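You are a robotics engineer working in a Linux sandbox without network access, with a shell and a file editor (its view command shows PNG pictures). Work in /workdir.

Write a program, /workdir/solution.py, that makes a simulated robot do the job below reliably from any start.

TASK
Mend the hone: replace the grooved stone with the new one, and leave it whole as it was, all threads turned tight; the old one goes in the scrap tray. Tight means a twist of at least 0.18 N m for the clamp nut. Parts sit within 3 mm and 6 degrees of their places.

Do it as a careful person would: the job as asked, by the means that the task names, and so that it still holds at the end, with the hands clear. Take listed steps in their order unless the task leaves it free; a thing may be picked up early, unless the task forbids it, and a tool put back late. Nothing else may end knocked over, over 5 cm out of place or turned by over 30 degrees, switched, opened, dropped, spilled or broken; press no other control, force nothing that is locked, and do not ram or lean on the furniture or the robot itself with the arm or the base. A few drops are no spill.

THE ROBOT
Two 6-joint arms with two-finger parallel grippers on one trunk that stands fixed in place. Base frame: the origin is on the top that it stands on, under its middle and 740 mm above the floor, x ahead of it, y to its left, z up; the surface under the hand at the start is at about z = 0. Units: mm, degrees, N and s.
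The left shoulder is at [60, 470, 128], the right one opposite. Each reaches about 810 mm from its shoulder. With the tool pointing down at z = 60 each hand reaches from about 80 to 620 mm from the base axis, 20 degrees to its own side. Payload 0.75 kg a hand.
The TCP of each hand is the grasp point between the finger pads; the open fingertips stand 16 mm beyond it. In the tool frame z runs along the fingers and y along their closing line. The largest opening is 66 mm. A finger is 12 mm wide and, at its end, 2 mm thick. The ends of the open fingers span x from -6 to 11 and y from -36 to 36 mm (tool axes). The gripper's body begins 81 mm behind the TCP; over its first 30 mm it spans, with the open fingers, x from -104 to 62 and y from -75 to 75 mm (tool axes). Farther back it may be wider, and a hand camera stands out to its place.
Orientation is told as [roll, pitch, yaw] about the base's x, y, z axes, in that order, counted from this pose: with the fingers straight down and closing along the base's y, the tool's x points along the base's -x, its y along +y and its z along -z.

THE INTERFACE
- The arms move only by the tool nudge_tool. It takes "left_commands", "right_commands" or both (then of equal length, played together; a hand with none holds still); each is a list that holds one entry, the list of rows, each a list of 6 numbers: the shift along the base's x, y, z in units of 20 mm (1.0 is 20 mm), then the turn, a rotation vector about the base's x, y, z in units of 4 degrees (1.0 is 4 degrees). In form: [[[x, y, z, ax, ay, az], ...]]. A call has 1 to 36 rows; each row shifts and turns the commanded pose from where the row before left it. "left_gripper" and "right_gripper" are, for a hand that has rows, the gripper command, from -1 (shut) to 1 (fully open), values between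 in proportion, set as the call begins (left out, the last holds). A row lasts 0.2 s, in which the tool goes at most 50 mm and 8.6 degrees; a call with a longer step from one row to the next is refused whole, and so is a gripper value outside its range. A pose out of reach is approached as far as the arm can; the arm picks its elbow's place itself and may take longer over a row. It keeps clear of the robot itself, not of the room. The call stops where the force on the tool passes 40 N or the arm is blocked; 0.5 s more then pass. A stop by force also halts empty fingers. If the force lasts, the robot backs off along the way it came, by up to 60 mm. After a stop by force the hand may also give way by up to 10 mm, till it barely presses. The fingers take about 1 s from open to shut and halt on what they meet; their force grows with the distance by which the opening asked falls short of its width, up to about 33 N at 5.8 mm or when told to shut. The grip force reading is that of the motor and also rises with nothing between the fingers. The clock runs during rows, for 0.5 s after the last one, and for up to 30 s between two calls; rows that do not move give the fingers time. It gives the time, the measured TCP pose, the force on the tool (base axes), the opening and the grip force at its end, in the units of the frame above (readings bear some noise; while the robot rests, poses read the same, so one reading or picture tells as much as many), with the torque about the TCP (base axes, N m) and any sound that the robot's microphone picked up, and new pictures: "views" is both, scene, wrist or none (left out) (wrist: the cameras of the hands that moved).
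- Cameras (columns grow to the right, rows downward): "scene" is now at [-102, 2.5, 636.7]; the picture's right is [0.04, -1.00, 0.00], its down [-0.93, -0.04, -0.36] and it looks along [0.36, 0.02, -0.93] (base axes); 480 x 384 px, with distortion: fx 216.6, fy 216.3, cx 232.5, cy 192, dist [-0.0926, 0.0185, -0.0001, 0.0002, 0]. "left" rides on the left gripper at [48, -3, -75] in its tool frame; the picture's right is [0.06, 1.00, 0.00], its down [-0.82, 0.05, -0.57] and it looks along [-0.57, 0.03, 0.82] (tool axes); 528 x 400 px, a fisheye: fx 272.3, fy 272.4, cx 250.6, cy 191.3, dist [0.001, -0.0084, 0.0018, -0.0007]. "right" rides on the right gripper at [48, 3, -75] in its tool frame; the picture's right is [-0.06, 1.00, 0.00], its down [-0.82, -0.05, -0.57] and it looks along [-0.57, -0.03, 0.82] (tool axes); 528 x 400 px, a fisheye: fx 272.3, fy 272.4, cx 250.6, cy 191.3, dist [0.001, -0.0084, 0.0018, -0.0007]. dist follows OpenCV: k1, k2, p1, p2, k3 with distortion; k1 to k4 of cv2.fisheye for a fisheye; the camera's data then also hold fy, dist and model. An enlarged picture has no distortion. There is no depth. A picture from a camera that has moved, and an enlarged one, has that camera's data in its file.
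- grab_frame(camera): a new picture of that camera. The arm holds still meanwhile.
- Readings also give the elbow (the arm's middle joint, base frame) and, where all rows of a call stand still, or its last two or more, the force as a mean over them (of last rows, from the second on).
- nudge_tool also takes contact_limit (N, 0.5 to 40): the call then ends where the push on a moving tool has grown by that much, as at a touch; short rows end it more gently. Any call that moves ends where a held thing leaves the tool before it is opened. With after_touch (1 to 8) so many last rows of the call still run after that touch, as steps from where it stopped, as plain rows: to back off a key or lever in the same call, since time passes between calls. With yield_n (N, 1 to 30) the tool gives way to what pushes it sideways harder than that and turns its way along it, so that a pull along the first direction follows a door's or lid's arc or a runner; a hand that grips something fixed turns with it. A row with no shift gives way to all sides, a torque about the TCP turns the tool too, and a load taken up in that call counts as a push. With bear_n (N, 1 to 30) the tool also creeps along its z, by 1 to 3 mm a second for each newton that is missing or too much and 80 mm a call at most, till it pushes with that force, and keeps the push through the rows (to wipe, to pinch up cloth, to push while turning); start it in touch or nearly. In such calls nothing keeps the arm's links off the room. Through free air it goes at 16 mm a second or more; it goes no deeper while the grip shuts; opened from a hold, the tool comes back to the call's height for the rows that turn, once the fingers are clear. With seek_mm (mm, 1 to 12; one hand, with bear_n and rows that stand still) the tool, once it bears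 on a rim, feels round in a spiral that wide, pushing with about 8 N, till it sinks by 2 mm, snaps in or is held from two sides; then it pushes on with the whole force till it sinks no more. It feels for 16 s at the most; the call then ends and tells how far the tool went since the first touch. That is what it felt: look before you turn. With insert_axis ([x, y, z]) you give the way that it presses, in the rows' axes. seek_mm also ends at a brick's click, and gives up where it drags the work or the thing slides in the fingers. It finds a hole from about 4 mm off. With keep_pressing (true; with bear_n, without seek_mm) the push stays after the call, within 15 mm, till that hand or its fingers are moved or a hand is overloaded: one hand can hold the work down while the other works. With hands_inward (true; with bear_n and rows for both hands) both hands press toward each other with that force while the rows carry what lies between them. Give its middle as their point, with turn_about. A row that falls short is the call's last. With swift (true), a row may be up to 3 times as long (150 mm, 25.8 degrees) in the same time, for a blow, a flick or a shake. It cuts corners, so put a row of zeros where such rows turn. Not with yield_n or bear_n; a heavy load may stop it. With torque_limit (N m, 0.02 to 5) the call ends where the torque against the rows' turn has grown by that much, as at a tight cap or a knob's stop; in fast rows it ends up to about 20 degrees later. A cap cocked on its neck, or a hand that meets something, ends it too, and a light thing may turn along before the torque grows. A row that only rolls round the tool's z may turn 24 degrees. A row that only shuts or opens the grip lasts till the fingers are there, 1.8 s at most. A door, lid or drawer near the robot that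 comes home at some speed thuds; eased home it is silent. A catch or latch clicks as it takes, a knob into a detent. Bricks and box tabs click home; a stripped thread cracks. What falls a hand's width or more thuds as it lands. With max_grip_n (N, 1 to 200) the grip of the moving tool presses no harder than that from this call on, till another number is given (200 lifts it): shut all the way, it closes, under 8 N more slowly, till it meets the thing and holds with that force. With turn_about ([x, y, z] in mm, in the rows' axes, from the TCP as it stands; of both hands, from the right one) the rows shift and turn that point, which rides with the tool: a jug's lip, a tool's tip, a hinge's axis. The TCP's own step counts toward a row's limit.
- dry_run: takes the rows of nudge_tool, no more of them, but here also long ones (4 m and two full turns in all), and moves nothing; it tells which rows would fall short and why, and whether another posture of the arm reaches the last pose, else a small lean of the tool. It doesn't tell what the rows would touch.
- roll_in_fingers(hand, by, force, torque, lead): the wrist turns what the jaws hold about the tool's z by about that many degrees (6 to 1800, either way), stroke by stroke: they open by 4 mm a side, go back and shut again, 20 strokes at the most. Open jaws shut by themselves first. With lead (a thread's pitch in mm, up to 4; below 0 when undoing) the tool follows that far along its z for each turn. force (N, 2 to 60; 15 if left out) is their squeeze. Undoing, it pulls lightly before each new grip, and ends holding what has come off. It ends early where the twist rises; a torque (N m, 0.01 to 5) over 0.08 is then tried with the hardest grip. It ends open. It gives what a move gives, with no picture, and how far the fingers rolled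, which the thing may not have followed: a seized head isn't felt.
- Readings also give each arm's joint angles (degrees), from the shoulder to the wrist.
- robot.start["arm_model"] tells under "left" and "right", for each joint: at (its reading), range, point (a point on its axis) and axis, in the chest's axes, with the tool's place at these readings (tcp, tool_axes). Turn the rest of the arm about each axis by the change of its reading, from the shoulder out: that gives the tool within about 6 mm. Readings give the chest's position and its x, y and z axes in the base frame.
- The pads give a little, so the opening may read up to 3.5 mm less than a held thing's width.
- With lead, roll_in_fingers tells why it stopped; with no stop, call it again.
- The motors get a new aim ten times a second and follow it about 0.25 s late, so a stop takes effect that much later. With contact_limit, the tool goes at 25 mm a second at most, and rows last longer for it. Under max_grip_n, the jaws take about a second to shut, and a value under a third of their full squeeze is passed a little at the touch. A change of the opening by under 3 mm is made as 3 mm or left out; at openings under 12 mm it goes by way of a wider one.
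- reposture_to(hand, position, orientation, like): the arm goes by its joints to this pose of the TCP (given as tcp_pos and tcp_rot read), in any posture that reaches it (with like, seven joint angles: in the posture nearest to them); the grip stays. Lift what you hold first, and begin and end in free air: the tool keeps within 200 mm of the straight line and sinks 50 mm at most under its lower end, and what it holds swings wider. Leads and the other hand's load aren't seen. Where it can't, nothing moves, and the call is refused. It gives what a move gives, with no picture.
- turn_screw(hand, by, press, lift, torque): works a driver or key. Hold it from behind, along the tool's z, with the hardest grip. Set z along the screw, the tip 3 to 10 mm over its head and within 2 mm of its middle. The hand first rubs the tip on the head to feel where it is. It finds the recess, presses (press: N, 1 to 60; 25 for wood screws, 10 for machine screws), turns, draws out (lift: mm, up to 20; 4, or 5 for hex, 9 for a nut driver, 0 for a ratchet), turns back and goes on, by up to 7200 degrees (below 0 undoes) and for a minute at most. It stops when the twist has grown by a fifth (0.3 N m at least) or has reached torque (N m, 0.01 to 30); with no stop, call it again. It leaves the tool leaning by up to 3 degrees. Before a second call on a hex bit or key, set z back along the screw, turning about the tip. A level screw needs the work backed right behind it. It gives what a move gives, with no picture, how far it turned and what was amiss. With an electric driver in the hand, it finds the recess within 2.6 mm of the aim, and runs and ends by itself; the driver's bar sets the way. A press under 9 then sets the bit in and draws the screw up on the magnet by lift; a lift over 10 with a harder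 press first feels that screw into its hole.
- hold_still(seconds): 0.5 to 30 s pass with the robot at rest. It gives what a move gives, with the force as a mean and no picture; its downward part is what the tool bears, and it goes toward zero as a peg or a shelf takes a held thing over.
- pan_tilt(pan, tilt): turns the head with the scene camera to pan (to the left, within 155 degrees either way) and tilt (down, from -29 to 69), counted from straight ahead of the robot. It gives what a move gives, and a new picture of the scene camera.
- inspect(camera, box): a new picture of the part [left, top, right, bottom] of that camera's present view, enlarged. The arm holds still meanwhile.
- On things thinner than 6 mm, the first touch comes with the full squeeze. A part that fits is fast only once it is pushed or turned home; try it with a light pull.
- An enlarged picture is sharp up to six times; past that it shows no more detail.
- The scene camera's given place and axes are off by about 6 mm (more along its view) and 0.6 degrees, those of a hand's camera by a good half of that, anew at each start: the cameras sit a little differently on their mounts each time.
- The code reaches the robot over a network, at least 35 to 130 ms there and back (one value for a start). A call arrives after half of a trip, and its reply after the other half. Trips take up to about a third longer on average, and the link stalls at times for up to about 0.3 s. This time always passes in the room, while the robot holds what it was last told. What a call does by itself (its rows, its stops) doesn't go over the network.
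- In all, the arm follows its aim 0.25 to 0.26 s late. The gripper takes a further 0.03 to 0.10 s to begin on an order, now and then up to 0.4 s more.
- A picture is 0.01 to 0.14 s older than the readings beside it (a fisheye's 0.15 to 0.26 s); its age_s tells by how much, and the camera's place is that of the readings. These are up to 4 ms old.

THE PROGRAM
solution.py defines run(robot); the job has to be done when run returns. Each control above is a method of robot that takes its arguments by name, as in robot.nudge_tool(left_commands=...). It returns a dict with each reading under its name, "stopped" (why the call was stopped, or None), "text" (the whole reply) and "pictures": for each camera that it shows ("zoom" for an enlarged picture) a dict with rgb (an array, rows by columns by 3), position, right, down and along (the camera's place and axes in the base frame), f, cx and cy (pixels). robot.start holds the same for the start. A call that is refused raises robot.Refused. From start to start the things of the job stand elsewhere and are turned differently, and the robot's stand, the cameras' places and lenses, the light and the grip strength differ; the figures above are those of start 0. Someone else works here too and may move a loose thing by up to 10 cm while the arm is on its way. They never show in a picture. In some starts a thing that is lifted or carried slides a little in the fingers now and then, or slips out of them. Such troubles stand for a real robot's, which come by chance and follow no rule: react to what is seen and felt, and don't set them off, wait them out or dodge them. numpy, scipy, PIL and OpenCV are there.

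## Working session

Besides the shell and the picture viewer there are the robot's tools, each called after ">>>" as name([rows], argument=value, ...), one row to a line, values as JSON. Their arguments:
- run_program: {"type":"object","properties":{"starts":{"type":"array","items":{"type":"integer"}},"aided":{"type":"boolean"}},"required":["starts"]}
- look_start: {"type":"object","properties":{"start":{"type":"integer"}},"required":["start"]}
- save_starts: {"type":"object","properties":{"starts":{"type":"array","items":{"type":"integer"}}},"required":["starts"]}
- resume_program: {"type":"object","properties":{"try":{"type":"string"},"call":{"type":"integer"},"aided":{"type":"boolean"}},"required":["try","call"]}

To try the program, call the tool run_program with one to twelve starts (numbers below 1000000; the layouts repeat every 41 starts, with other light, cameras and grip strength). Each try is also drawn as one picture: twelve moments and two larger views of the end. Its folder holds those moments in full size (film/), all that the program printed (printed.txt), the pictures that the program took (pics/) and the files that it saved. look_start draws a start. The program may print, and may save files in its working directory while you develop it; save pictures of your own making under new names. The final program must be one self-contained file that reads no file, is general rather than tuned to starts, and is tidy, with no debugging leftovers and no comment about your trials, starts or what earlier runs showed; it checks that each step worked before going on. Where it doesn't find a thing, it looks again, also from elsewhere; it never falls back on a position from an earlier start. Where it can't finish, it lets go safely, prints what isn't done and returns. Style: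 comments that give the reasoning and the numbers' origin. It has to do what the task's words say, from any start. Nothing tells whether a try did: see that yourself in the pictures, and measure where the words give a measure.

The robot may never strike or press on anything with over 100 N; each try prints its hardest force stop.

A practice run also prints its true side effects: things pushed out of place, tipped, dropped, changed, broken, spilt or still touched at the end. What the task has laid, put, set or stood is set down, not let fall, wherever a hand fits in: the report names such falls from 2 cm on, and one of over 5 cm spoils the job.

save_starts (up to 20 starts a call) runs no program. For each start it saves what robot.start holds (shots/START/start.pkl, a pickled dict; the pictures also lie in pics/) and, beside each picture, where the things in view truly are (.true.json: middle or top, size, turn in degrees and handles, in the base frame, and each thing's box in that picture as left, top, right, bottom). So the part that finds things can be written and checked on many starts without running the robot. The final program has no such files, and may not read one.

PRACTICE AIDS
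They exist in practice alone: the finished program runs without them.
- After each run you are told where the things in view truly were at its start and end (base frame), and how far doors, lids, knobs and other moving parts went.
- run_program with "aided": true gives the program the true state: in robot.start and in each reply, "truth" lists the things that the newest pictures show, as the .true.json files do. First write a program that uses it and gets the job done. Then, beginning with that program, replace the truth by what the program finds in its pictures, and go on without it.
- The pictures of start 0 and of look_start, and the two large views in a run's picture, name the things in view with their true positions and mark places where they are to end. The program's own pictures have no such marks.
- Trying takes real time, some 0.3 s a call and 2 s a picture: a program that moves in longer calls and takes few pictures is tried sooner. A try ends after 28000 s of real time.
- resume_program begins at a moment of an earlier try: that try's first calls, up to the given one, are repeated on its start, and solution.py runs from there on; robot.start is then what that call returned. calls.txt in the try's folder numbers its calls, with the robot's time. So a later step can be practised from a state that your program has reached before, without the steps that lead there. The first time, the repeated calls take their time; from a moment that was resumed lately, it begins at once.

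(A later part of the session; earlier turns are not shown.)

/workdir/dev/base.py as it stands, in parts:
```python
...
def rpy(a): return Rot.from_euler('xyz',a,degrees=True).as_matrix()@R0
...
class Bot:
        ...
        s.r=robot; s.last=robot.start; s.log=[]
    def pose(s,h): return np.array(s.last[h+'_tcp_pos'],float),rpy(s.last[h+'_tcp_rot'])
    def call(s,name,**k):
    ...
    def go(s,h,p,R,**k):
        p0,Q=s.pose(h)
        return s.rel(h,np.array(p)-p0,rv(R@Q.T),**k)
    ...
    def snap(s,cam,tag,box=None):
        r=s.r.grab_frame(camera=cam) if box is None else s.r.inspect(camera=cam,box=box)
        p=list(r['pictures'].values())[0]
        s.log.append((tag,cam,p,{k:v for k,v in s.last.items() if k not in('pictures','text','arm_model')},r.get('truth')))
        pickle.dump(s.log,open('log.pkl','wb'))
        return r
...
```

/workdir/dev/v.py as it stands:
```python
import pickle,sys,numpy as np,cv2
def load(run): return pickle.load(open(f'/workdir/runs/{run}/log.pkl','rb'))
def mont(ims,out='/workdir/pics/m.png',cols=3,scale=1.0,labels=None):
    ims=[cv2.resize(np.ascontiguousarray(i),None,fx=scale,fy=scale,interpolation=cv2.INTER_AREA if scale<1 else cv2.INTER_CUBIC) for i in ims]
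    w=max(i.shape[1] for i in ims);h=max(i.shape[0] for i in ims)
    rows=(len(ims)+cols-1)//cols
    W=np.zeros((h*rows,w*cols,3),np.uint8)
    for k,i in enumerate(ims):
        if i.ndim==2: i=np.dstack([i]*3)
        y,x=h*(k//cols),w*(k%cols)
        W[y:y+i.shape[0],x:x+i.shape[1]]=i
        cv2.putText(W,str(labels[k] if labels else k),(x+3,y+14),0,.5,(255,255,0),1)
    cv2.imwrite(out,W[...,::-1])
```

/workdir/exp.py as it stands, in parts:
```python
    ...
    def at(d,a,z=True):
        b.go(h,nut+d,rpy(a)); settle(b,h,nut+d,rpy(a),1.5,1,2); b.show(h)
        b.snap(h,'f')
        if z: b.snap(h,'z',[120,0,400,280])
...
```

View /workdir/pics/m.png

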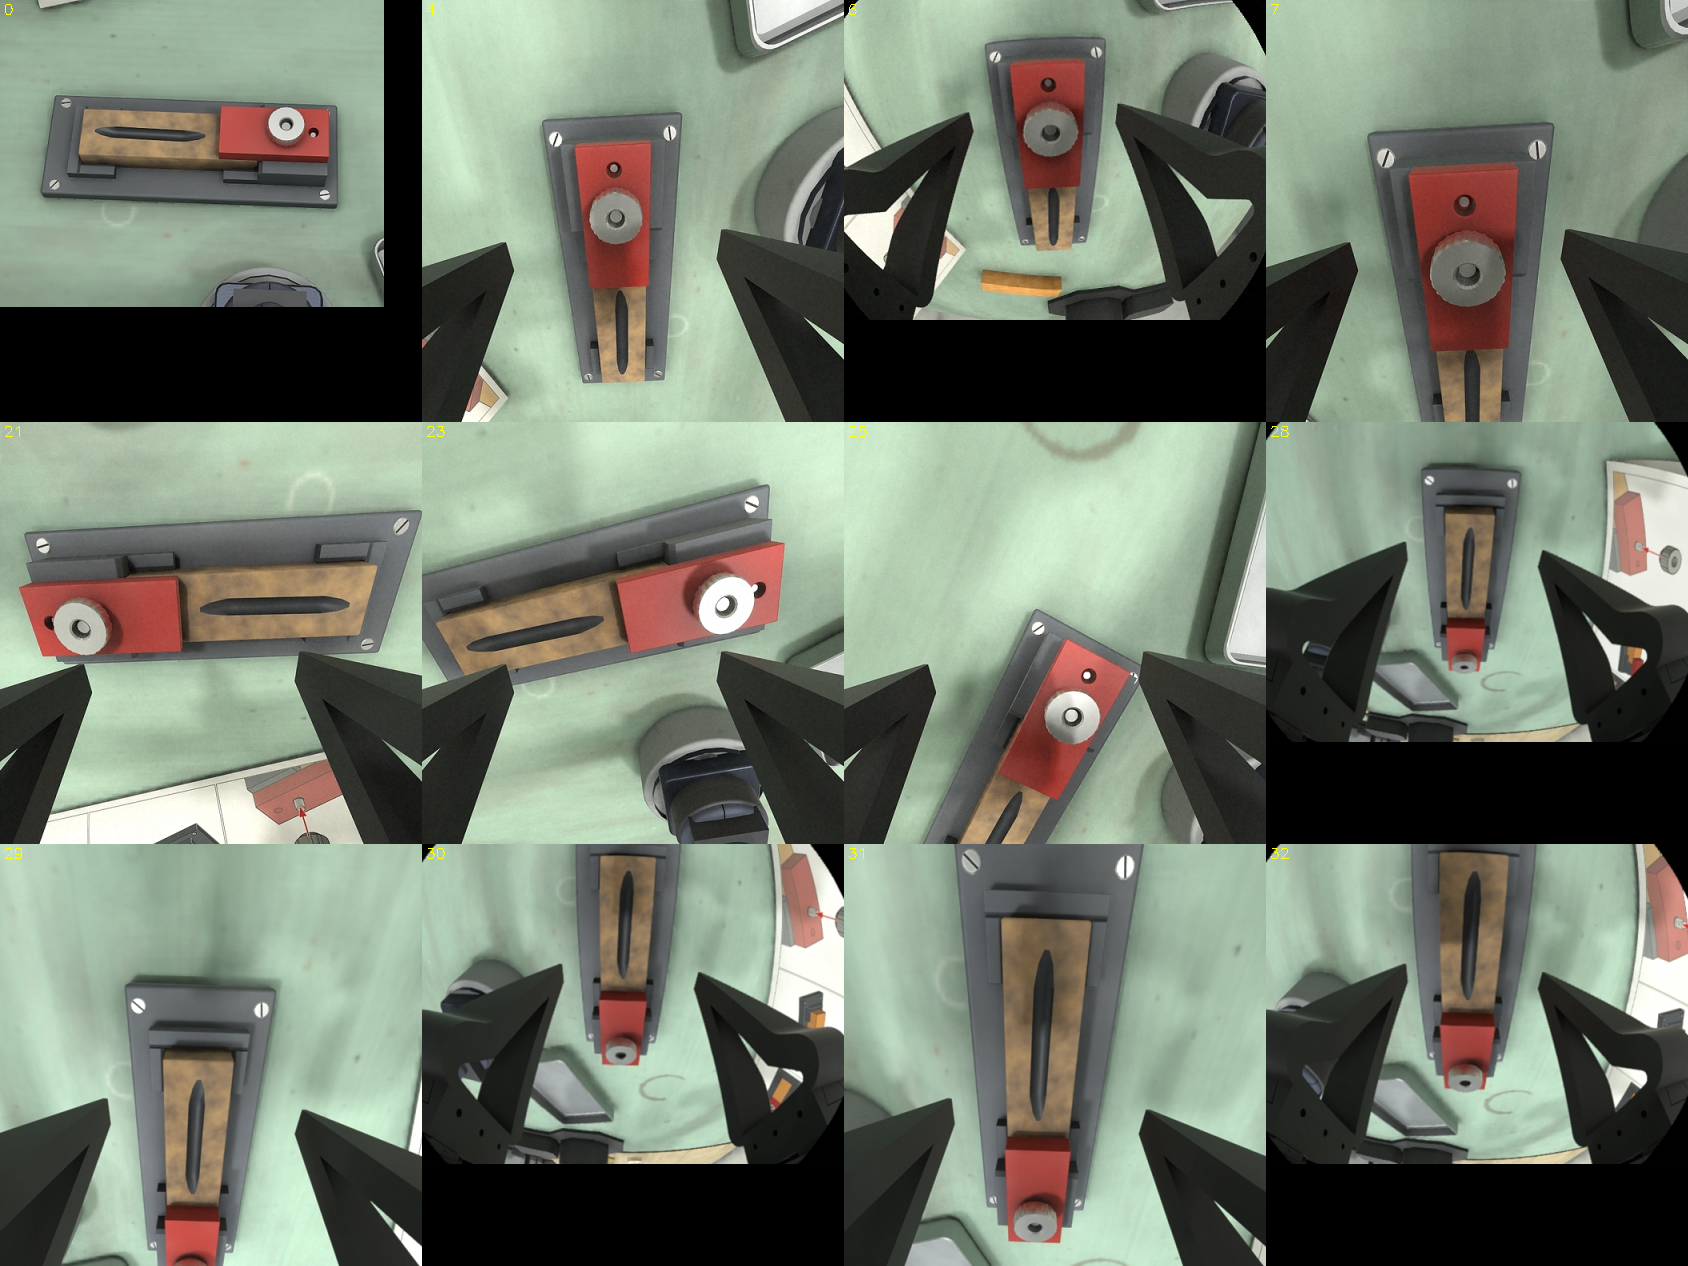

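```bash
cd /workdir; cat > dev/geo.py <<'E'
import numpy as np, cv2
from scipy.spatial.transform import Rotation as Rot
def rm(v): return Rot.from_rotvec(v,degrees=True).as_matrix()
def rv(R): return Rot.from_matrix(R).as_rotvec(degrees=True)
def frame(p=(0,0,0),R=None):
    T=np.eye(4); T[:3,3]=p
    if R is not None: T[:3,:3]=R
    return T
inv=np.linalg.inv
def app(T,P): return np.asarray(P,float)@T[:3,:3].T+T[:3,3]
def delta(x): return frame(x[:3],rm(x[3:6]))
def undelta(T): return np.r_[T[:3,3],rv(T[:3,:3])]
def campose(p):
    U,_,V=np.linalg.svd(np.c_[p['right'],p['down'],p['along']])
    return frame(p['position'],U@V)
def project(p,P):
    x,y,z=np.moveaxis(P,-1,0); m=p.get('model'); k=p.get('dist')
    if m=='fisheye':
        r=np.hypot(x,y)+1e-9; t=np.arctan2(r,z); s=t*t
        g=t*(1+s*(k[0]+s*(k[1]+s*(k[2]+s*k[3]))))/r; u,v=x*g,y*g
    else:
        z=np.maximum(z,1); u,v=x/z,y/z
        if m:
            s=u*u+v*v; g=1+s*(k[0]+s*(k[1]+s*k[4]))
            u,v=u*g+2*k[2]*u*v+k[3]*(s+2*u*u),v*g+k[2]*(s+2*v*v)+2*k[3]*u*v
    return np.stack([p['cx']+p['f']*u,p['cy']+p.get('fy',p['f'])*v],-1)
def samp(im,uv):
    uv=uv.astype(np.float32); sh=uv.shape[:-1]
    uv=uv.reshape(sh[0],-1,2)
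    o=cv2.remap(im,uv[...,0],uv[...,1],cv2.INTER_LINEAR,borderMode=cv2.BORDER_REPLICATE)
    return o.reshape(sh+im.shape[2:])
E
cat > dev/ba.py <<'E'
import sys;sys.path.insert(0,'/workdir/dev')
from geo import *; from v import *
from scipy.optimize import least_squares
np.set_printoptions(precision=2,suppress=True,linewidth=150)
L=load('007_start1')
H=frame([145,-9,0],rm([0,0,-90]))
# hand-read corners (montage px at 0.8): clamp top corners, screws, plate corners
def m(k,x,y): return [(x+.5-422*(k%4))/.8-.5,(y+.5-422*(k//4))/.8-.5]
obs={0:(0,dict(c1=(221,106),c2=(330,109),c3=(329,155),c4=(219,152),s1=(66,103),s3=(324,195),s4=(54,185),p1=(55,96),p3=(337,204),p4=(41,191),nut=(286,124),hole=(313,132))),
4:(1,dict(c2=(575,147),c3=(651,144),c4=(647,286),c1=(590,287),s2=(555,139),s3=(670,133),s4=(658,374),s1=(588,376),p2=(543,122),p3=(681,115),p4=(664,380),p1=(582,382),nut=(616,220),hole=(614,168))),
21:(4,dict(s2=(43,546),s1=(401,526),s4=(367,644),p2=(25,535),p1=(421,514),p4=(379,652),c2=(20,588),c1=(180,584),c4=(184,652),c3=(41,656),nut=(80,629))),
}
names=['s1','s2','s3','s4','p1','p2','p3','p4','hole']
def pts(x):
    s0,s1,sw,sz,p0,p1,pw,ho=x
    return dict(c1=[-47,18,52],c2=[31,18,52],c3=[31,-18,52],c4=[-47,-18,52],nut=[0,0,66],s1=[s0,sw,sz],s2=[s1,sw,sz],s3=[s1,-sw,sz],s4=[s0,-sw,sz],p1=[p0,pw,12],p2=[p1,pw,12],p3=[p1,-pw,12],p4=[p0,-pw,12],hole=[ho,0,52])
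def res(x):
    P=pts(x[:8]);r=[]
    for j,(i,(k,o)) in enumerate(obs.items()):
        p=L[i][2];T=inv(campose(p))@H@delta(x[8+6*j:14+6*j])
        for n,uv in o.items(): r+=list(project(p,app(T,P[n]))-m(k,*uv))
    return np.array(r)
s=least_squares(res,np.r_[-168,33,33,13,-177,42,42,20,np.zeros(18)])
print(s.x[:8],s.x[8:].reshape(-1,6),np.std(s.fun))
E
python3 dev/ba.py
```

```text
[-187.73   24.58   34.95   13.7  -200.07   30.57   39.5    19.4 ] [[  19.23   -1.3    10.79    3.62  -12.04   -2.56]
 [   2.79   -0.12   10.2     0.43   -4.43   -1.04]
 [ -42.6    -5.35  105.21 -171.54    4.58  -49.53]] 5.341289665383077
```

```bash
cd /workdir; sed -i 's/^21:.*/21:(4,dict(s3=(43,546),s4=(401,526),s1=(367,644),p3=(25,535),p4=(421,514),p1=(379,652),c3=(20,588),c4=(180,584),c1=(184,652),c2=(41,656),nut=(80,629))),/' dev/ba.py; python3 dev/ba.py
```

```text
[-170.13   31.12   33.5    11.76 -179.05   39.86   39.08   20.62] [[ 8.4  -0.79 -0.52 -0.64 -0.42  0.45]
 [-5.21  0.09  4.13  0.49  1.12 -1.  ]
 [-8.66 -3.77  4.75  1.    0.41 -1.1 ]] 1.0575048581951814
```

```bash
cd /workdir; cat > dev/fit.py <<'E'
from geo import *
def soft(x,a,b): return np.clip((x-a)/(b-a),0,1)
class View:
    def __init__(s,p):
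        s.p=p; s.T=campose(p); s.img=cv2.GaussianBlur(p['rgb'].astype(np.float32),(0,0),0.6)
        l=np.log(cv2.GaussianBlur(s.img,(0,0),0.8)+8); r,g,b=l[...,0],l[...,1],l[...,2]
        gr=g-(r+b)/2
        tab=(gr>0.05)&(g>r)&(g>b)&(g>4.2)
        g0=np.median(gr[tab]) if tab.sum()>500 else 0.14
        s.g0=g0
        s.maps={'solid':1-soft(gr,g0-.14,g0-.04)*soft(r-g,.08,0),
          'red':soft(r-g,.45,.7)*soft(g-b,.4,.25),
          'orange':soft(r-b,.25,.5)*soft(g-b,.12,.25)*soft(r-g,0,.1),
          'bright':(r+g+b)/3}
def box_outline(lo,hi,eye,step=5):
    lo,hi=np.array(lo,float),np.array(hi,float);P=[];D=[];N=[]
    for a in range(3):
        b,c=(a+1)%3,(a+2)%3
        for sb in(0,1):
            for sc in (0,1):
                vb=eye[b]>hi[b] if sb else eye[b]<lo[b]
                vc=eye[c]>hi[c] if sc else eye[c]<lo[c]
                if vb==vc: continue
                n=max(2,int((hi[a]-lo[a])/step))
                X=np.zeros((n,3));X[:,a]=np.linspace(lo[a]+2,hi[a]-2,n);X[:,b]=(hi if sb else lo)[b];X[:,c]=(hi if sc else lo)[c]
                o=np.zeros(3);o[b]=2*sb-1;o[c]=2*sc-1
                P.append(X);D.append(np.tile(np.eye(3)[a],(n,1)));N.append(np.tile(o,(n,1)))
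    return np.vstack(P),np.vstack(D),np.vstack(N)
def ring(c,r,n=16):
    a=np.arange(n)*2*np.pi/n+.1; N=np.c_[np.cos(a),np.sin(a),0*a]
    return np.array(c)+r*N,np.c_[-np.sin(a),np.cos(a),0*a],N
def hidden(eye,P,lo,hi,grow=1.5):
    d=P-eye; d[np.abs(d)<1e-9]=1e-9
    a,b=(np.array(lo)-grow-eye)/d,(np.array(hi)+grow-eye)/d
    t0,t1=np.minimum(a,b).max(1),np.maximum(a,b).min(1)
    return (t0<t1)&(t0<1)&(t1>0)
def edges(view,kind,T,P,D,N,reach,least=0.35):
    p=view.p; uv=project(p,app(T,P)); t=project(p,app(T,P+.1*D))-uv; o=project(p,app(T,P+.1*N))-uv
    t/=np.linalg.norm(t,axis=1)[:,None]+1e-12; n=np.c_[-t[:,1],t[:,0]]; n*=np.where((n*o).sum(1)<0,-1,1)[:,None]
    ts=np.arange(-reach-4,reach+5.)
    G=uv[:,None]+ts[None,:,None]*n[:,None]
    m=sum(samp(view.maps[kind],G+k*t[:,None]) for k in(-1.5,0,1.5))/3
    c=sum(samp(view.img,G+k*t[:,None]) for k in(-1.5,0,1.5))/3
    W=len(ts); at=lambda A,k:A[:,4+k:W-4+k]
    step=(at(m,-2)+at(m,-3)-at(m,2)-at(m,3))/2
    gr=np.linalg.norm(at(c,1)-at(c,-1),axis=2)
    sc=np.clip(step-least,0,.5)*gr*np.exp(-.5*(ts[4:-4]/reach)**2)
    j=sc.argmax(1); i=np.arange(len(P)); ok=sc[i,j]>.3; j=j+4
    w=c[i[:,None],j[:,None]+np.arange(-3,4)]
    d=(w[:,-1]+w[:,-2]-w[:,0]-w[:,1]); g=np.clip((np.diff(w,axis=1)*d[:,None]).sum(2),0,None)**2+1e-9
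    off=ts[j]+(g*np.arange(-2.5,3)).sum(1)/g.sum(1)
    q=uv+off[:,None]*n; h,wd=view.img.shape[:2]
    ok&=(q>4).all(1)&(q[:,0]<wd-5)&(q[:,1]<h-5)
    return q,n,ok
def solve(obs,T,T0,sig,scale):
    for it in range(6):
        A=[];r=[];w=[]
        for p,C,P,q,n,wt in obs:
            f=lambda T:((project(p,app(C@T,P))-q)*n).sum(1)
            e=f(T); r.append(e); w.append(wt/(1+(e/scale)**2))
            A.append(np.stack([(f(T@delta(1e-3*k))-e)/1e-3 for k in np.eye(6)],1))
        A,r,w=np.vstack(A),np.concatenate(r),np.concatenate(w)
        Hs=A.T@(A*w[:,None])+np.diag(1/sig**2)
        T=T@delta(-np.linalg.solve(Hs,A.T@(w*r)+undelta(inv(T0)@T)/sig**2))
    return T,r,np.sqrt(np.diag(inv(Hs)))
E
cat > dev/ba2.py <<'E'
import sys;sys.path.insert(0,'/workdir/dev')
from fit import *; from v import *
from scipy.optimize import least_squares
np.set_printoptions(precision=2,suppress=True,linewidth=150)
L=load('007_start1')
H=frame([145,-9,0],rm([0,0,-90]))
dims=np.array([-179,40,40,12,0,-170,31,33,12.5,4,0,0,0,0.])
def model(d,eye):
    out=[]
    cl=([-47+d[10],-18+d[11],38],[31+d[10],18+d[11],52]);st=([-149+d[12],-18+d[13],12],[-19+d[12],18+d[13],38]);nut=([-11,-11,52],[11,11,66]);blk=([-19,-26,12],[30,26,38])
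    def add(kind,o,occ):
        P,D,N=o;ok=np.ones(len(P),bool)
        for b in occ: ok&=~hidden(eye,P,*b,grow=2)
        out.append((kind,P,D,N,ok))
    add('solid',box_outline([d[0],-d[2],d[4]],[d[1],d[2],d[3]],eye,int(5)) if 0 else boxo(d,eye),[cl,st,nut,blk])
    add('red',box_outline(*[[-47,-18,38],[31,18,52]],eye,3),[([-13,-13,54],[13,13,66])])
    out[-1][1][:]+=[d[10],d[11],0]
    for u in d[5:7]:
        for v in(-d[7],d[7]): add('bright',ring([u,v,d[8]],d[9],12),[cl,st,nut,blk])
    return out
def boxo(d,eye):
    lo0,hi0=np.array([-179,-40,0.]),np.array([40,40,12.])
    P,D,N=box_outline(lo0,hi0,eye)
    lo,hi=np.array([d[0],-d[2],d[4]]),np.array([d[1],d[2],d[3]])
    return (P-lo0)/(hi0-lo0)*(hi-lo)+lo,D,N
def coarse(v,T):
    best=None
    eye=inv(T)[:3,3]; m=model(dims,eye)
    items=[]
    for kind,P,D,N,ok in m[:2]:
        items.append((kind,project(v.p,app(T,(P-3*N)[ok])),project(v.p,app(T,(P+3*N)[ok]))))
    R=int(v.p['f']*.15); g=np.stack(np.meshgrid(np.arange(-R,R,2.),np.arange(-R,R,2.)),-1).reshape(-1,1,2)
    sc=sum((samp(v.maps[k],a[None]+g)-samp(v.maps[k],b[None]+g)).sum(1) for k,a,b in items)
    s=g[sc.argmax(),0]/v.p['f']
    return frame([0,0,0],rm(np.degrees([-s[1],s[0],0])))@T
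V=[];Ts=[];O=[]
for i,l in enumerate(L):
    v=View(l[2]);T0=inv(v.T)@H;T=coarse(v,T0)
    for reach in(14,8,4,3):
        eye=inv(T)[:3,3];obs=[];rec=[]
        for k,(kind,P,D,N,ok) in enumerate(model(dims,eye)):
            if kind=='bright' and reach>8: continue
            q,n,f=edges(v,kind,T,P,D,N,reach);f&=ok
            obs.append((v.p,np.eye(4),P[f],q[f],n[f],1.));rec.append((f,q[f],n[f]))
        T,r,sd=solve(obs,T,T0,np.array([20,20,20,6,6,6.]),reach/5)
    V.append(v);Ts.append(T);O.append((eye,rec))
def res(x):
    r=[]
    for j,v in enumerate(V):
        T=Ts[j]@delta(x[14+6*j:20+6*j])
        for (kind,P,D,N,ok),(f,q,n) in zip(model(x[:14],O[j][0]),O[j][1]): r.append(((project(v.p,app(T,P[f]))-q)*n).sum(1))
    return np.r_[np.concatenate(r),x[10:14]*100]
from scipy.sparse import lil_matrix
x0=np.r_[dims,np.zeros(6*len(V))];S=lil_matrix((len(res(x0)),len(x0)));S[:,:14]=1;a=0
for j in range(len(V)):
    n=sum(f.sum() for f,_,_ in O[j][1]);S[a:a+n,14+6*j:20+6*j]=1;a+=n
s=least_squares(res,x0,jac_sparsity=S,loss='cauchy',f_scale=.5,max_nfev=25,x_scale='jac')
print(s.x[:14],np.median(abs(s.fun)))
from base import rpy
ims=[]
for j,v in enumerate(V):
    T=Ts[j]@delta(s.x[14+6*j:20+6*j]);Ct=H@inv(T);l=L[j]
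    im=v.p['rgb'].copy()
    for (kind,P,D,N,ok),(f,q,n) in zip(model(s.x[:14],O[j][0]),O[j][1]):
        for a,ff in zip(project(v.p,app(T,P[ok])),f[ok]): cv2.circle(im,tuple(np.round(a).astype(int)),1,(0,0,255) if ff else (255,0,255),-1)
    ims.append(im)
    if l[1]=='scene': print(undelta(inv(v.T)@Ct));continue
    W=frame(l[3][l[1]+'_tcp_pos'],rpy(l[3][l[1]+'_tcp_rot']));Wt=Ct@inv(v.T)@W
    print(j,l[0],W[:3,3],l[3][l[1]+'_tcp_rot'][2],'err',Wt[:3,3]-W[:3,3],rv(Wt[:3,:3]@W[:3,:3].T),'g0 %.2f'%v.g0)
mont([ims[i] for i in(0,6,7,21,28,32)])
E
time python3 dev/ba2.py
```

```text
[-178.91   41.04   39.92   11.77   -1.48 -169.74   31.16   33.23   11.52    3.72   -0.02    0.      0.      0.  ] 0.14252850747337475
[-5.6  8.5  1.9  0.8 -0.1  0.5]
1 f [145.4  -8.6 178.2] 90.2 err [-0.4 -4.3 -5. ] [-1.2  1.3  1.1] g0 0.13
2 z [145.4  -8.6 178.2] 90.2 err [ 0.4 -3.1 -4.7] [-1.3  1.1  1. ] g0 0.13
3 f [144.   -9.  138.2] 89.9 err [ 1.6 -2.3 -3.7] [-0.9  0.8  1. ] g0 0.13
4 z [144.   -9.  138.2] 89.9 err [ 1.5 -2.4 -4.4] [-1.2  0.8  0.9] g0 0.13
5 f [145.7  -9.8 105.7] 89.9 err [ 1.3 -2.4 -4.7] [-1.   0.9  0.9] g0 0.13
6 f [145.6 -10.9  85.2] 89.9 err [ 1.2 -2.1 -4.7] [-1.1  0.9  0.9] g0 0.13
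7 z [145.6 -10.9  85.2] 89.9 err [ 1.3 -2.2 -4.6] [-1.3  0.8  0.8] g0 0.13
8 f [145.1  -8.7 109.5] 90.2 err [ 1.1 -2.7 -6.5] [-1.3  0.9  0.9] g0 0.13
9 f [144.9  -8.8 139. ] 89.8 err [ 1.2 -2.7 -5. ] [-1.   0.9  1. ] g0 0.13
10 f [154.9  -7.6 142.5] 90.2 err [ 1.1 -2.7 -4.4] [-0.9  0.9  1. ] g0 0.13
11 f [145.4  -9.3 138.3] 89.9 err [ 1.7 -2.6 -4.8] [-1.   0.9  0.9] g0 0.13
12 f [134.7  -9.4 140.9] 90.1 err [ 0.9 -2.9 -5. ] [-1.1  0.8  1. ] g0 0.13
13 f [145.   -8.6 138.7] 90.0 err [ 1.5 -2.9 -4. ] [-0.9  0.9  0.9] g0 0.13
14 f [145.1  -9.1 136.7] 100.2 err [ 0.6 -2.9 -4.5] [-1.  1.  1.] g0 0.13
15 f [146.2 -10.5 138.4] 90.0 err [ 1.2 -2.7 -4.8] [-1.   0.9  0.9] g0 0.13
16 f [144.   -9.8 138.9] 79.8 err [ 1.9 -2.9 -4.7] [-1.   0.8  1.4] g0 0.13
17 f [145.4  -8.3 141.4] 90.1 err [ 1.2 -2.9 -4.6] [-0.9  0.9  1. ] g0 0.13
18 f [143.8  -6.8 140.6] 59.7 err [ 2.4 -2.9 -4.4] [-1.   0.4  0.9] g0 0.13
19 f [145.5  -7.9 136. ] 120.0 err [ 0.1 -3.2 -4.7] [-1.1  1.   0.8] g0 0.13
20 f [144.7  51.5 139.6] -0.2 err [-1.4 -3.  -5.7] [-2.2 -2.3  0.9] g0 0.13
21 z [144.7  51.5 139.6] -0.2 err [ 4.2 -4.3 -4.4] [-1.6  0.2  0.9] g0 0.13
22 f [144.8  50.5 137.5] 170.2 err [-0.8 -5.3 -4.5] [-1.5  1.3  1. ] g0 0.13
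23 z [144.8  50.5 137.5] 170.2 err [-3.1 -7.7 -2.3] [ 0.3 -0.4  0.8] g0 0.13
24 f [164.9  -9.5 118.6] 119.8 err [ 0.6 -4.7 -3.9] [-1.4  1.3  0.6] g0 0.13
25 z [164.9  -9.5 118.6] 119.8 err [ 1.1 -5.1 -4.2] [-1.1  1.2  0.5] g0 0.13
26 f [144.9 129.8 159.2] -90.1 err [-1.2 12.6  1.7] [ 0.2  0.8 -1.6] g0 0.13
27 z [144.9 129.8 159.2] -90.1 err [-1.1  8.9  6.4] [ 1.9  0.7 -1.9] g0 0.13
28 f [144.7 131.1 108.8] -90.0 err [-0.9 11.4  2.9] [ 0.3  0.8 -1.6] g0 0.13
29 z [144.7 131.1 108.8] -90.0 err [-0.9 11.4  2.4] [ 0.6  1.  -1.7] g0 0.13
30 f [145.6  74.2 107.9] -90.0 err [-0.8 10.7  2.8] [ 0.5  0.8 -1.6] g0 0.13
31 z [145.6  74.2 107.9] -90.0 err [-0.8 10.7  2.9] [ 0.8  0.9 -1.7] g0 0.13
32 f [144.5  74.6  78.2] -90.0 err [-0.8 10.7  4.3] [ 0.5  0.7 -1.6] g0 0.13
real	0m17.433s
user	0m17.351s
sys	0m0.340s
```

View /workdir/pics/m.png

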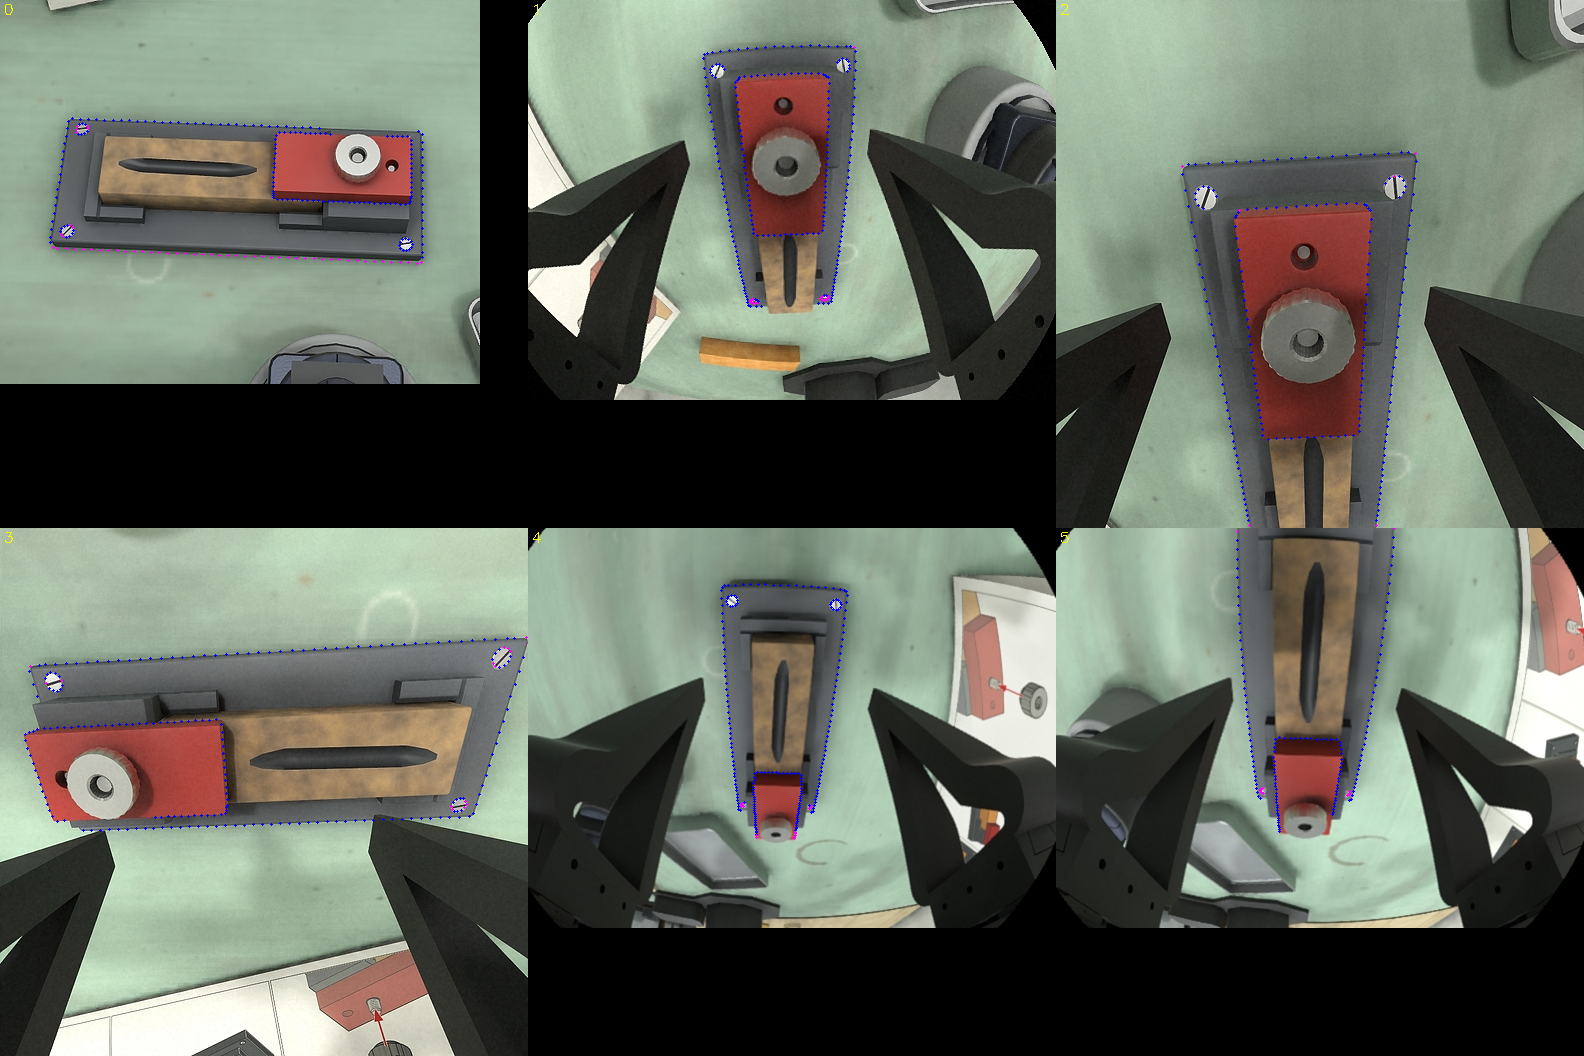

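```bash
cd /workdir; cat > solution.py <<'E'
import sys; sys.path.insert(0,'/workdir/dev')
from base import *
def run(robot):
    b=Bot(robot)
    t=[t for t in robot.start['truth'] if t['name']=='clamp nut'][0]; nut=np.array(t['centre']); sg=-np.sign(t['yaw'])
    c=nut+[0,69*sg,0]
    for h,s in(('left',1),('right',-1)):
        p,_=b.pose(h); b.go(h,[220,300*s,max(p[2],260)],rpy([0,0,-45*s]))
    for h,s in(('left',1),('right',-1)):
        b.go(h,c+[0,0,120],rpy([0,0,-90*s]))
        for dy,g in((0,1),(-80,1),(80,1),(170,1),(0,.1),(0,-.25),(0,-.7)):
            if dy==170 and c[0]<120: continue
            b.go(h,c+[0,0,110],rpy([0,0,-90*s+dy*s]),grip=g,pad=5) if dy!=170 and not (dy==0 and g==.1) else (b.go(h,c+[0,0,110],rpy([0,0,-90*s+80*s]),pad=1),b.go(h,c+[0,0,110],rpy([0,0,-90*s+dy*s]),grip=g,pad=5))
            b.snap(h,'f')
        b.go(h,[230,60*s,200],rpy([0,0,-90*s]),grip=1)
        b.go(h,[230,330*s,200],rpy([0,0,0]))
E
```

```text
(no output)
```

>>> run_program(starts=[2,3,4,5,7,9,27,13], aided=true)

```text
start 2: the program ran to its end; ended at 78 s after 40 calls; force stops 0; side effects: none; picture: runs/008_start2/film.png
truly, at the start (base frame, mm): new stone middle [91.0, 258.0, 13.0], turned -166.0 degrees; stone clamp middle [145.0, -1.0, 45.0], turned -90.0 degrees; clamp nut middle [145.0, -9.0, 59.0], turned -90.0 degrees; grooved stone middle [145.0, 75.0, 25.0], turned -90.0 degrees; tray top [229.0, -163.0, 4.0], turned -78.0 degrees; honing leaflet middle [430.0, 189.0, 133.0], turned -80.0 degrees; scrap tray middle [229.0, -163.0, 13.0], turned -78.0 degrees
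truly, at the end (base frame, mm): new stone middle [91.0, 258.0, 13.0], turned -166.0 degrees; stone clamp middle [145.0, -1.0, 45.0], turned -90.0 degrees; clamp nut middle [145.0, -9.0, 59.0], turned -90.0 degrees; grooved stone middle [145.0, 75.0, 25.0], turned -90.0 degrees; tray top [229.0, -163.0, 4.0], turned -78.0 degrees; scrap tray middle [229.0, -163.0, 13.0], turned -78.0 degrees; honing leaflet middle [430.0, 189.0, 133.0], turned -80.0 degrees; middling rawhide disc middle [205.0, -650.0, 7.0], turned -90.0 degrees; wide brass plate middle [115.0, -650.0, 4.0], turned -90.0 degrees; largest rawhide disc middle [-135.0, -380.0, 7.0], turned -79.0 degrees; steel spacer middle [25.0, -650.0, 4.0], turned -90.0 degrees

start 3: the program ran to its end; ended at 76 s after 40 calls; force stops 0; side effects: none; picture: runs/008_start3/film.png
truly, at the start (base frame, mm): new stone middle [274.0, 232.0, 13.0], turned -76.0 degrees; stone clamp middle [145.0, -1.0, 45.0], turned -90.0 degrees; clamp nut middle [145.0, -9.0, 59.0], turned -90.0 degrees; grooved stone middle [145.0, 75.0, 25.0], turned -90.0 degrees; tray top [111.0, -247.0, 4.0], turned -80.0 degrees; honing leaflet middle [462.0, 52.0, 133.0], turned -87.0 degrees; scrap tray middle [111.0, -247.0, 13.0], turned -80.0 degrees
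truly, at the end (base frame, mm): new stone middle [274.0, 232.0, 13.0], turned -76.0 degrees; stone clamp middle [145.0, -1.0, 45.0], turned -90.0 degrees; clamp nut middle [145.0, -9.0, 59.0], turned -90.0 degrees; grooved stone middle [145.0, 75.0, 25.0], turned -90.0 degrees; tray top [111.0, -247.0, 4.0], turned -80.0 degrees; scrap tray middle [111.0, -247.0, 13.0], turned -80.0 degrees; honing leaflet middle [462.0, 52.0, 133.0], turned -87.0 degrees; middling rawhide disc middle [205.0, -650.0, 7.0], turned -90.0 degrees; wide brass plate middle [115.0, -650.0, 4.0], turned -90.0 degrees; largest rawhide disc middle [-135.0, -380.0, 7.0], turned -79.0 degrees; steel spacer middle [25.0, -650.0, 4.0], turned -90.0 degrees

start 4: the program ran to its end; ended at 76 s after 40 calls; force stops 0; side effects: none; picture: runs/008_start4/film.png
truly, at the start (base frame, mm): new stone middle [274.0, -413.0, 13.0], turned -154.0 degrees; stone clamp middle [155.0, 1.0, 45.0], turned 90.0 degrees; clamp nut middle [155.0, 9.0, 59.0], turned 90.0 degrees; grooved stone middle [155.0, -75.0, 25.0], turned 90.0 degrees; tray top [50.0, 192.0, 4.0], turned 82.0 degrees; scrap tray middle [50.0, 192.0, 13.0], turned 82.0 degrees
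truly, at the end (base frame, mm): new stone middle [274.0, -413.0, 13.0], turned -154.0 degrees; stone clamp middle [155.0, 1.0, 45.0], turned 90.0 degrees; clamp nut middle [155.0, 9.0, 59.0], turned 90.0 degrees; grooved stone middle [155.0, -75.0, 25.0], turned 90.0 degrees; tray top [50.0, 192.0, 4.0], turned 82.0 degrees; largest rawhide disc middle [435.0, 380.0, 7.0], turned 101.0 degrees; scrap tray middle [50.0, 192.0, 13.0], turned 82.0 degrees; wide brass plate middle [185.0, 650.0, 4.0], turned 90.0 degrees; steel spacer middle [275.0, 650.0, 4.0], turned 90.0 degrees

start 5: the program ran to its end; ended at 77 s after 40 calls; force stops 0; side effects: none; picture: runs/008_start5/film.png
truly, at the start (base frame, mm): new stone middle [189.0, 319.0, 13.0], turned -133.0 degrees; stone clamp middle [145.0, -1.0, 45.0], turned -90.0 degrees; clamp nut middle [145.0, -9.0, 59.0], turned -90.0 degrees; grooved stone middle [145.0, 75.0, 25.0], turned -90.0 degrees; tray top [99.0, -198.0, 4.0], turned -95.0 degrees; honing leaflet middle [413.0, -68.0, 133.0], turned -104.0 degrees; scrap tray middle [99.0, -198.0, 13.0], turned -95.0 degrees
truly, at the end (base frame, mm): new stone middle [189.0, 319.0, 13.0], turned -133.0 degrees; stone clamp middle [145.0, -1.0, 45.0], turned -90.0 degrees; clamp nut middle [145.0, -9.0, 59.0], turned -90.0 degrees; grooved stone middle [145.0, 75.0, 25.0], turned -90.0 degrees; tray top [99.0, -198.0, 4.0], turned -95.0 degrees; scrap tray middle [99.0, -198.0, 13.0], turned -95.0 degrees; honing leaflet middle [413.0, -68.0, 133.0], turned -104.0 degrees; middling rawhide disc middle [205.0, -650.0, 7.0], turned -90.0 degrees; wide brass plate middle [115.0, -650.0, 4.0], turned -90.0 degrees; largest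 rawhide disc middle [-135.0, -380.0, 7.0], turned -79.0 degrees; steel spacer middle [25.0, -650.0, 4.0], turned -90.0 degrees

start 7: the program ran to its end; ended at 77 s after 40 calls; force stops 0; side effects: none; picture: runs/008_start7/film.png
truly, at the start (base frame, mm): new stone middle [205.0, 342.0, 13.0], turned 82.0 degrees; stone clamp middle [145.0, -1.0, 45.0], turned -90.0 degrees; clamp nut middle [145.0, -9.0, 59.0], turned -90.0 degrees; grooved stone middle [145.0, 75.0, 25.0], turned -90.0 degrees; tray top [108.0, -214.0, 4.0], turned -120.0 degrees; honing leaflet middle [382.0, 42.0, 133.0], turned -79.0 degrees; scrap tray middle [108.0, -214.0, 13.0], turned -120.0 degrees
truly, at the end (base frame, mm): new stone middle [205.0, 342.0, 13.0], turned 82.0 degrees; stone clamp middle [145.0, -1.0, 45.0], turned -90.0 degrees; clamp nut middle [145.0, -9.0, 59.0], turned -90.0 degrees; grooved stone middle [145.0, 75.0, 25.0], turned -90.0 degrees; tray top [108.0, -214.0, 4.0], turned -120.0 degrees; scrap tray middle [108.0, -214.0, 13.0], turned -120.0 degrees; honing leaflet middle [382.0, 42.0, 133.0], turned -79.0 degrees; middling rawhide disc middle [205.0, -650.0, 7.0], turned -90.0 degrees; wide brass plate middle [115.0, -650.0, 4.0], turned -90.0 degrees; largest rawhide disc middle [-135.0, -380.0, 7.0], turned -79.0 degrees; steel spacer middle [25.0, -650.0, 4.0], turned -90.0 degrees

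start 9: the program ran to its end; ended at 76 s after 40 calls; force stops 0; side effects: none; picture: runs/008_start9/film.png
truly, at the start (base frame, mm): new stone middle [120.0, 276.0, 13.0], turned -9.0 degrees; stone clamp middle [145.0, -1.0, 45.0], turned -90.0 degrees; clamp nut middle [145.0, -9.0, 59.0], turned -90.0 degrees; grooved stone middle [145.0, 75.0, 25.0], turned -90.0 degrees; tray top [147.0, -205.0, 4.0], turned -74.0 degrees; honing leaflet middle [414.0, 191.0, 133.0], turned -88.0 degrees; scrap tray middle [147.0, -205.0, 13.0], turned -74.0 degrees
truly, at the end (base frame, mm): new stone middle [120.0, 276.0, 13.0], turned -9.0 degrees; stone clamp middle [145.0, -1.0, 45.0], turned -90.0 degrees; clamp nut middle [145.0, -9.0, 59.0], turned -90.0 degrees; grooved stone middle [145.0, 75.0, 25.0], turned -90.0 degrees; tray top [147.0, -205.0, 4.0], turned -74.0 degrees; scrap tray middle [147.0, -205.0, 13.0], turned -74.0 degrees; honing leaflet middle [414.0, 191.0, 133.0], turned -88.0 degrees; middling rawhide disc middle [205.0, -650.0, 7.0], turned -90.0 degrees; wide brass plate middle [115.0, -650.0, 4.0], turned -90.0 degrees; largest rawhide disc middle [-135.0, -380.0, 7.0], turned -79.0 degrees; steel spacer middle [25.0, -650.0, 4.0], turned -90.0 degrees

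start 27: the program ran to its end; ended at 61 s after 34 calls; force stops 0; side effects: none; picture: runs/008_start27/film.png
truly, at the start (base frame, mm): new stone middle [147.0, -336.0, 13.0], turned -31.0 degrees; stone clamp middle [105.0, 51.0, 45.0], turned 90.0 degrees; clamp nut middle [105.0, 59.0, 59.0], turned 90.0 degrees; grooved stone middle [105.0, -25.0, 25.0], turned 90.0 degrees; tray top [60.0, 236.0, 4.0], turned 58.0 degrees; scrap tray middle [60.0, 236.0, 13.0], turned 58.0 degrees; largest rawhide disc middle [385.0, 430.0, 7.0], turned 101.0 degrees
truly, at the end (base frame, mm): new stone middle [147.0, -336.0, 13.0], turned -31.0 degrees; stone clamp middle [105.0, 51.0, 45.0], turned 90.0 degrees; clamp nut middle [105.0, 59.0, 59.0], turned 90.0 degrees; grooved stone middle [105.0, -25.0, 25.0], turned 90.0 degrees; tray top [60.0, 236.0, 4.0], turned 58.0 degrees; largest rawhide disc middle [385.0, 430.0, 7.0], turned 101.0 degrees; scrap tray middle [60.0, 236.0, 13.0], turned 58.0 degrees; steel spacer middle [225.0, 700.0, 4.0], turned 90.0 degrees; wide brass plate middle [135.0, 700.0, 4.0], turned 90.0 degrees

start 13: the program ran to its end; ended at 78 s after 40 calls; force stops 0; side effects: none; picture: runs/008_start13/film.png
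truly, at the start (base frame, mm): new stone middle [154.0, 276.0, 13.0], turned 17.0 degrees; stone clamp middle [145.0, -1.0, 45.0], turned -90.0 degrees; clamp nut middle [145.0, -9.0, 59.0], turned -90.0 degrees; grooved stone middle [145.0, 75.0, 25.0], turned -90.0 degrees; tray top [172.0, -233.0, 4.0], turned -120.0 degrees; honing leaflet middle [437.0, 106.0, 133.0], turned -81.0 degrees; scrap tray middle [172.0, -233.0, 13.0], turned -120.0 degrees
truly, at the end (base frame, mm): new stone middle [154.0, 276.0, 13.0], turned 17.0 degrees; stone clamp middle [145.0, -1.0, 45.0], turned -90.0 degrees; clamp nut middle [145.0, -9.0, 59.0], turned -90.0 degrees; grooved stone middle [145.0, 75.0, 25.0], turned -90.0 degrees; tray top [172.0, -233.0, 4.0], turned -120.0 degrees; scrap tray middle [172.0, -233.0, 13.0], turned -120.0 degrees; honing leaflet middle [437.0, 106.0, 133.0], turned -81.0 degrees; middling rawhide disc middle [205.0, -650.0, 7.0], turned -90.0 degrees; wide brass plate middle [115.0, -650.0, 4.0], turned -90.0 degrees; largest rawhide disc middle [-135.0, -380.0, 7.0], turned -79.0 degrees; steel spacer middle [25.0, -650.0, 4.0], turned -90.0 degrees
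```

```bash
cd /workdir; python3 -c "
import sys;sys.path.insert(0,'dev')
from v import *
L=load('008_start5')
print([(l[1],l[3][l[1]+'_gripper_width']) for l in L])
mont([L[i][2]['rgb'][60:400,60:460] for i in (1,4,6,8,11,13)],cols=3,scale=1.2)"
```

```text
[('left', 65.9), ('left', 65.9), ('left', 65.9), ('left', 65.9), ('left', 35.9), ('left', 25.0), ('left', 10.1), ('right', 65.9), ('right', 65.9), ('right', 65.9), ('right', 65.9), ('right', 35.9), ('right', 25.0), ('right', 10.1)]
```

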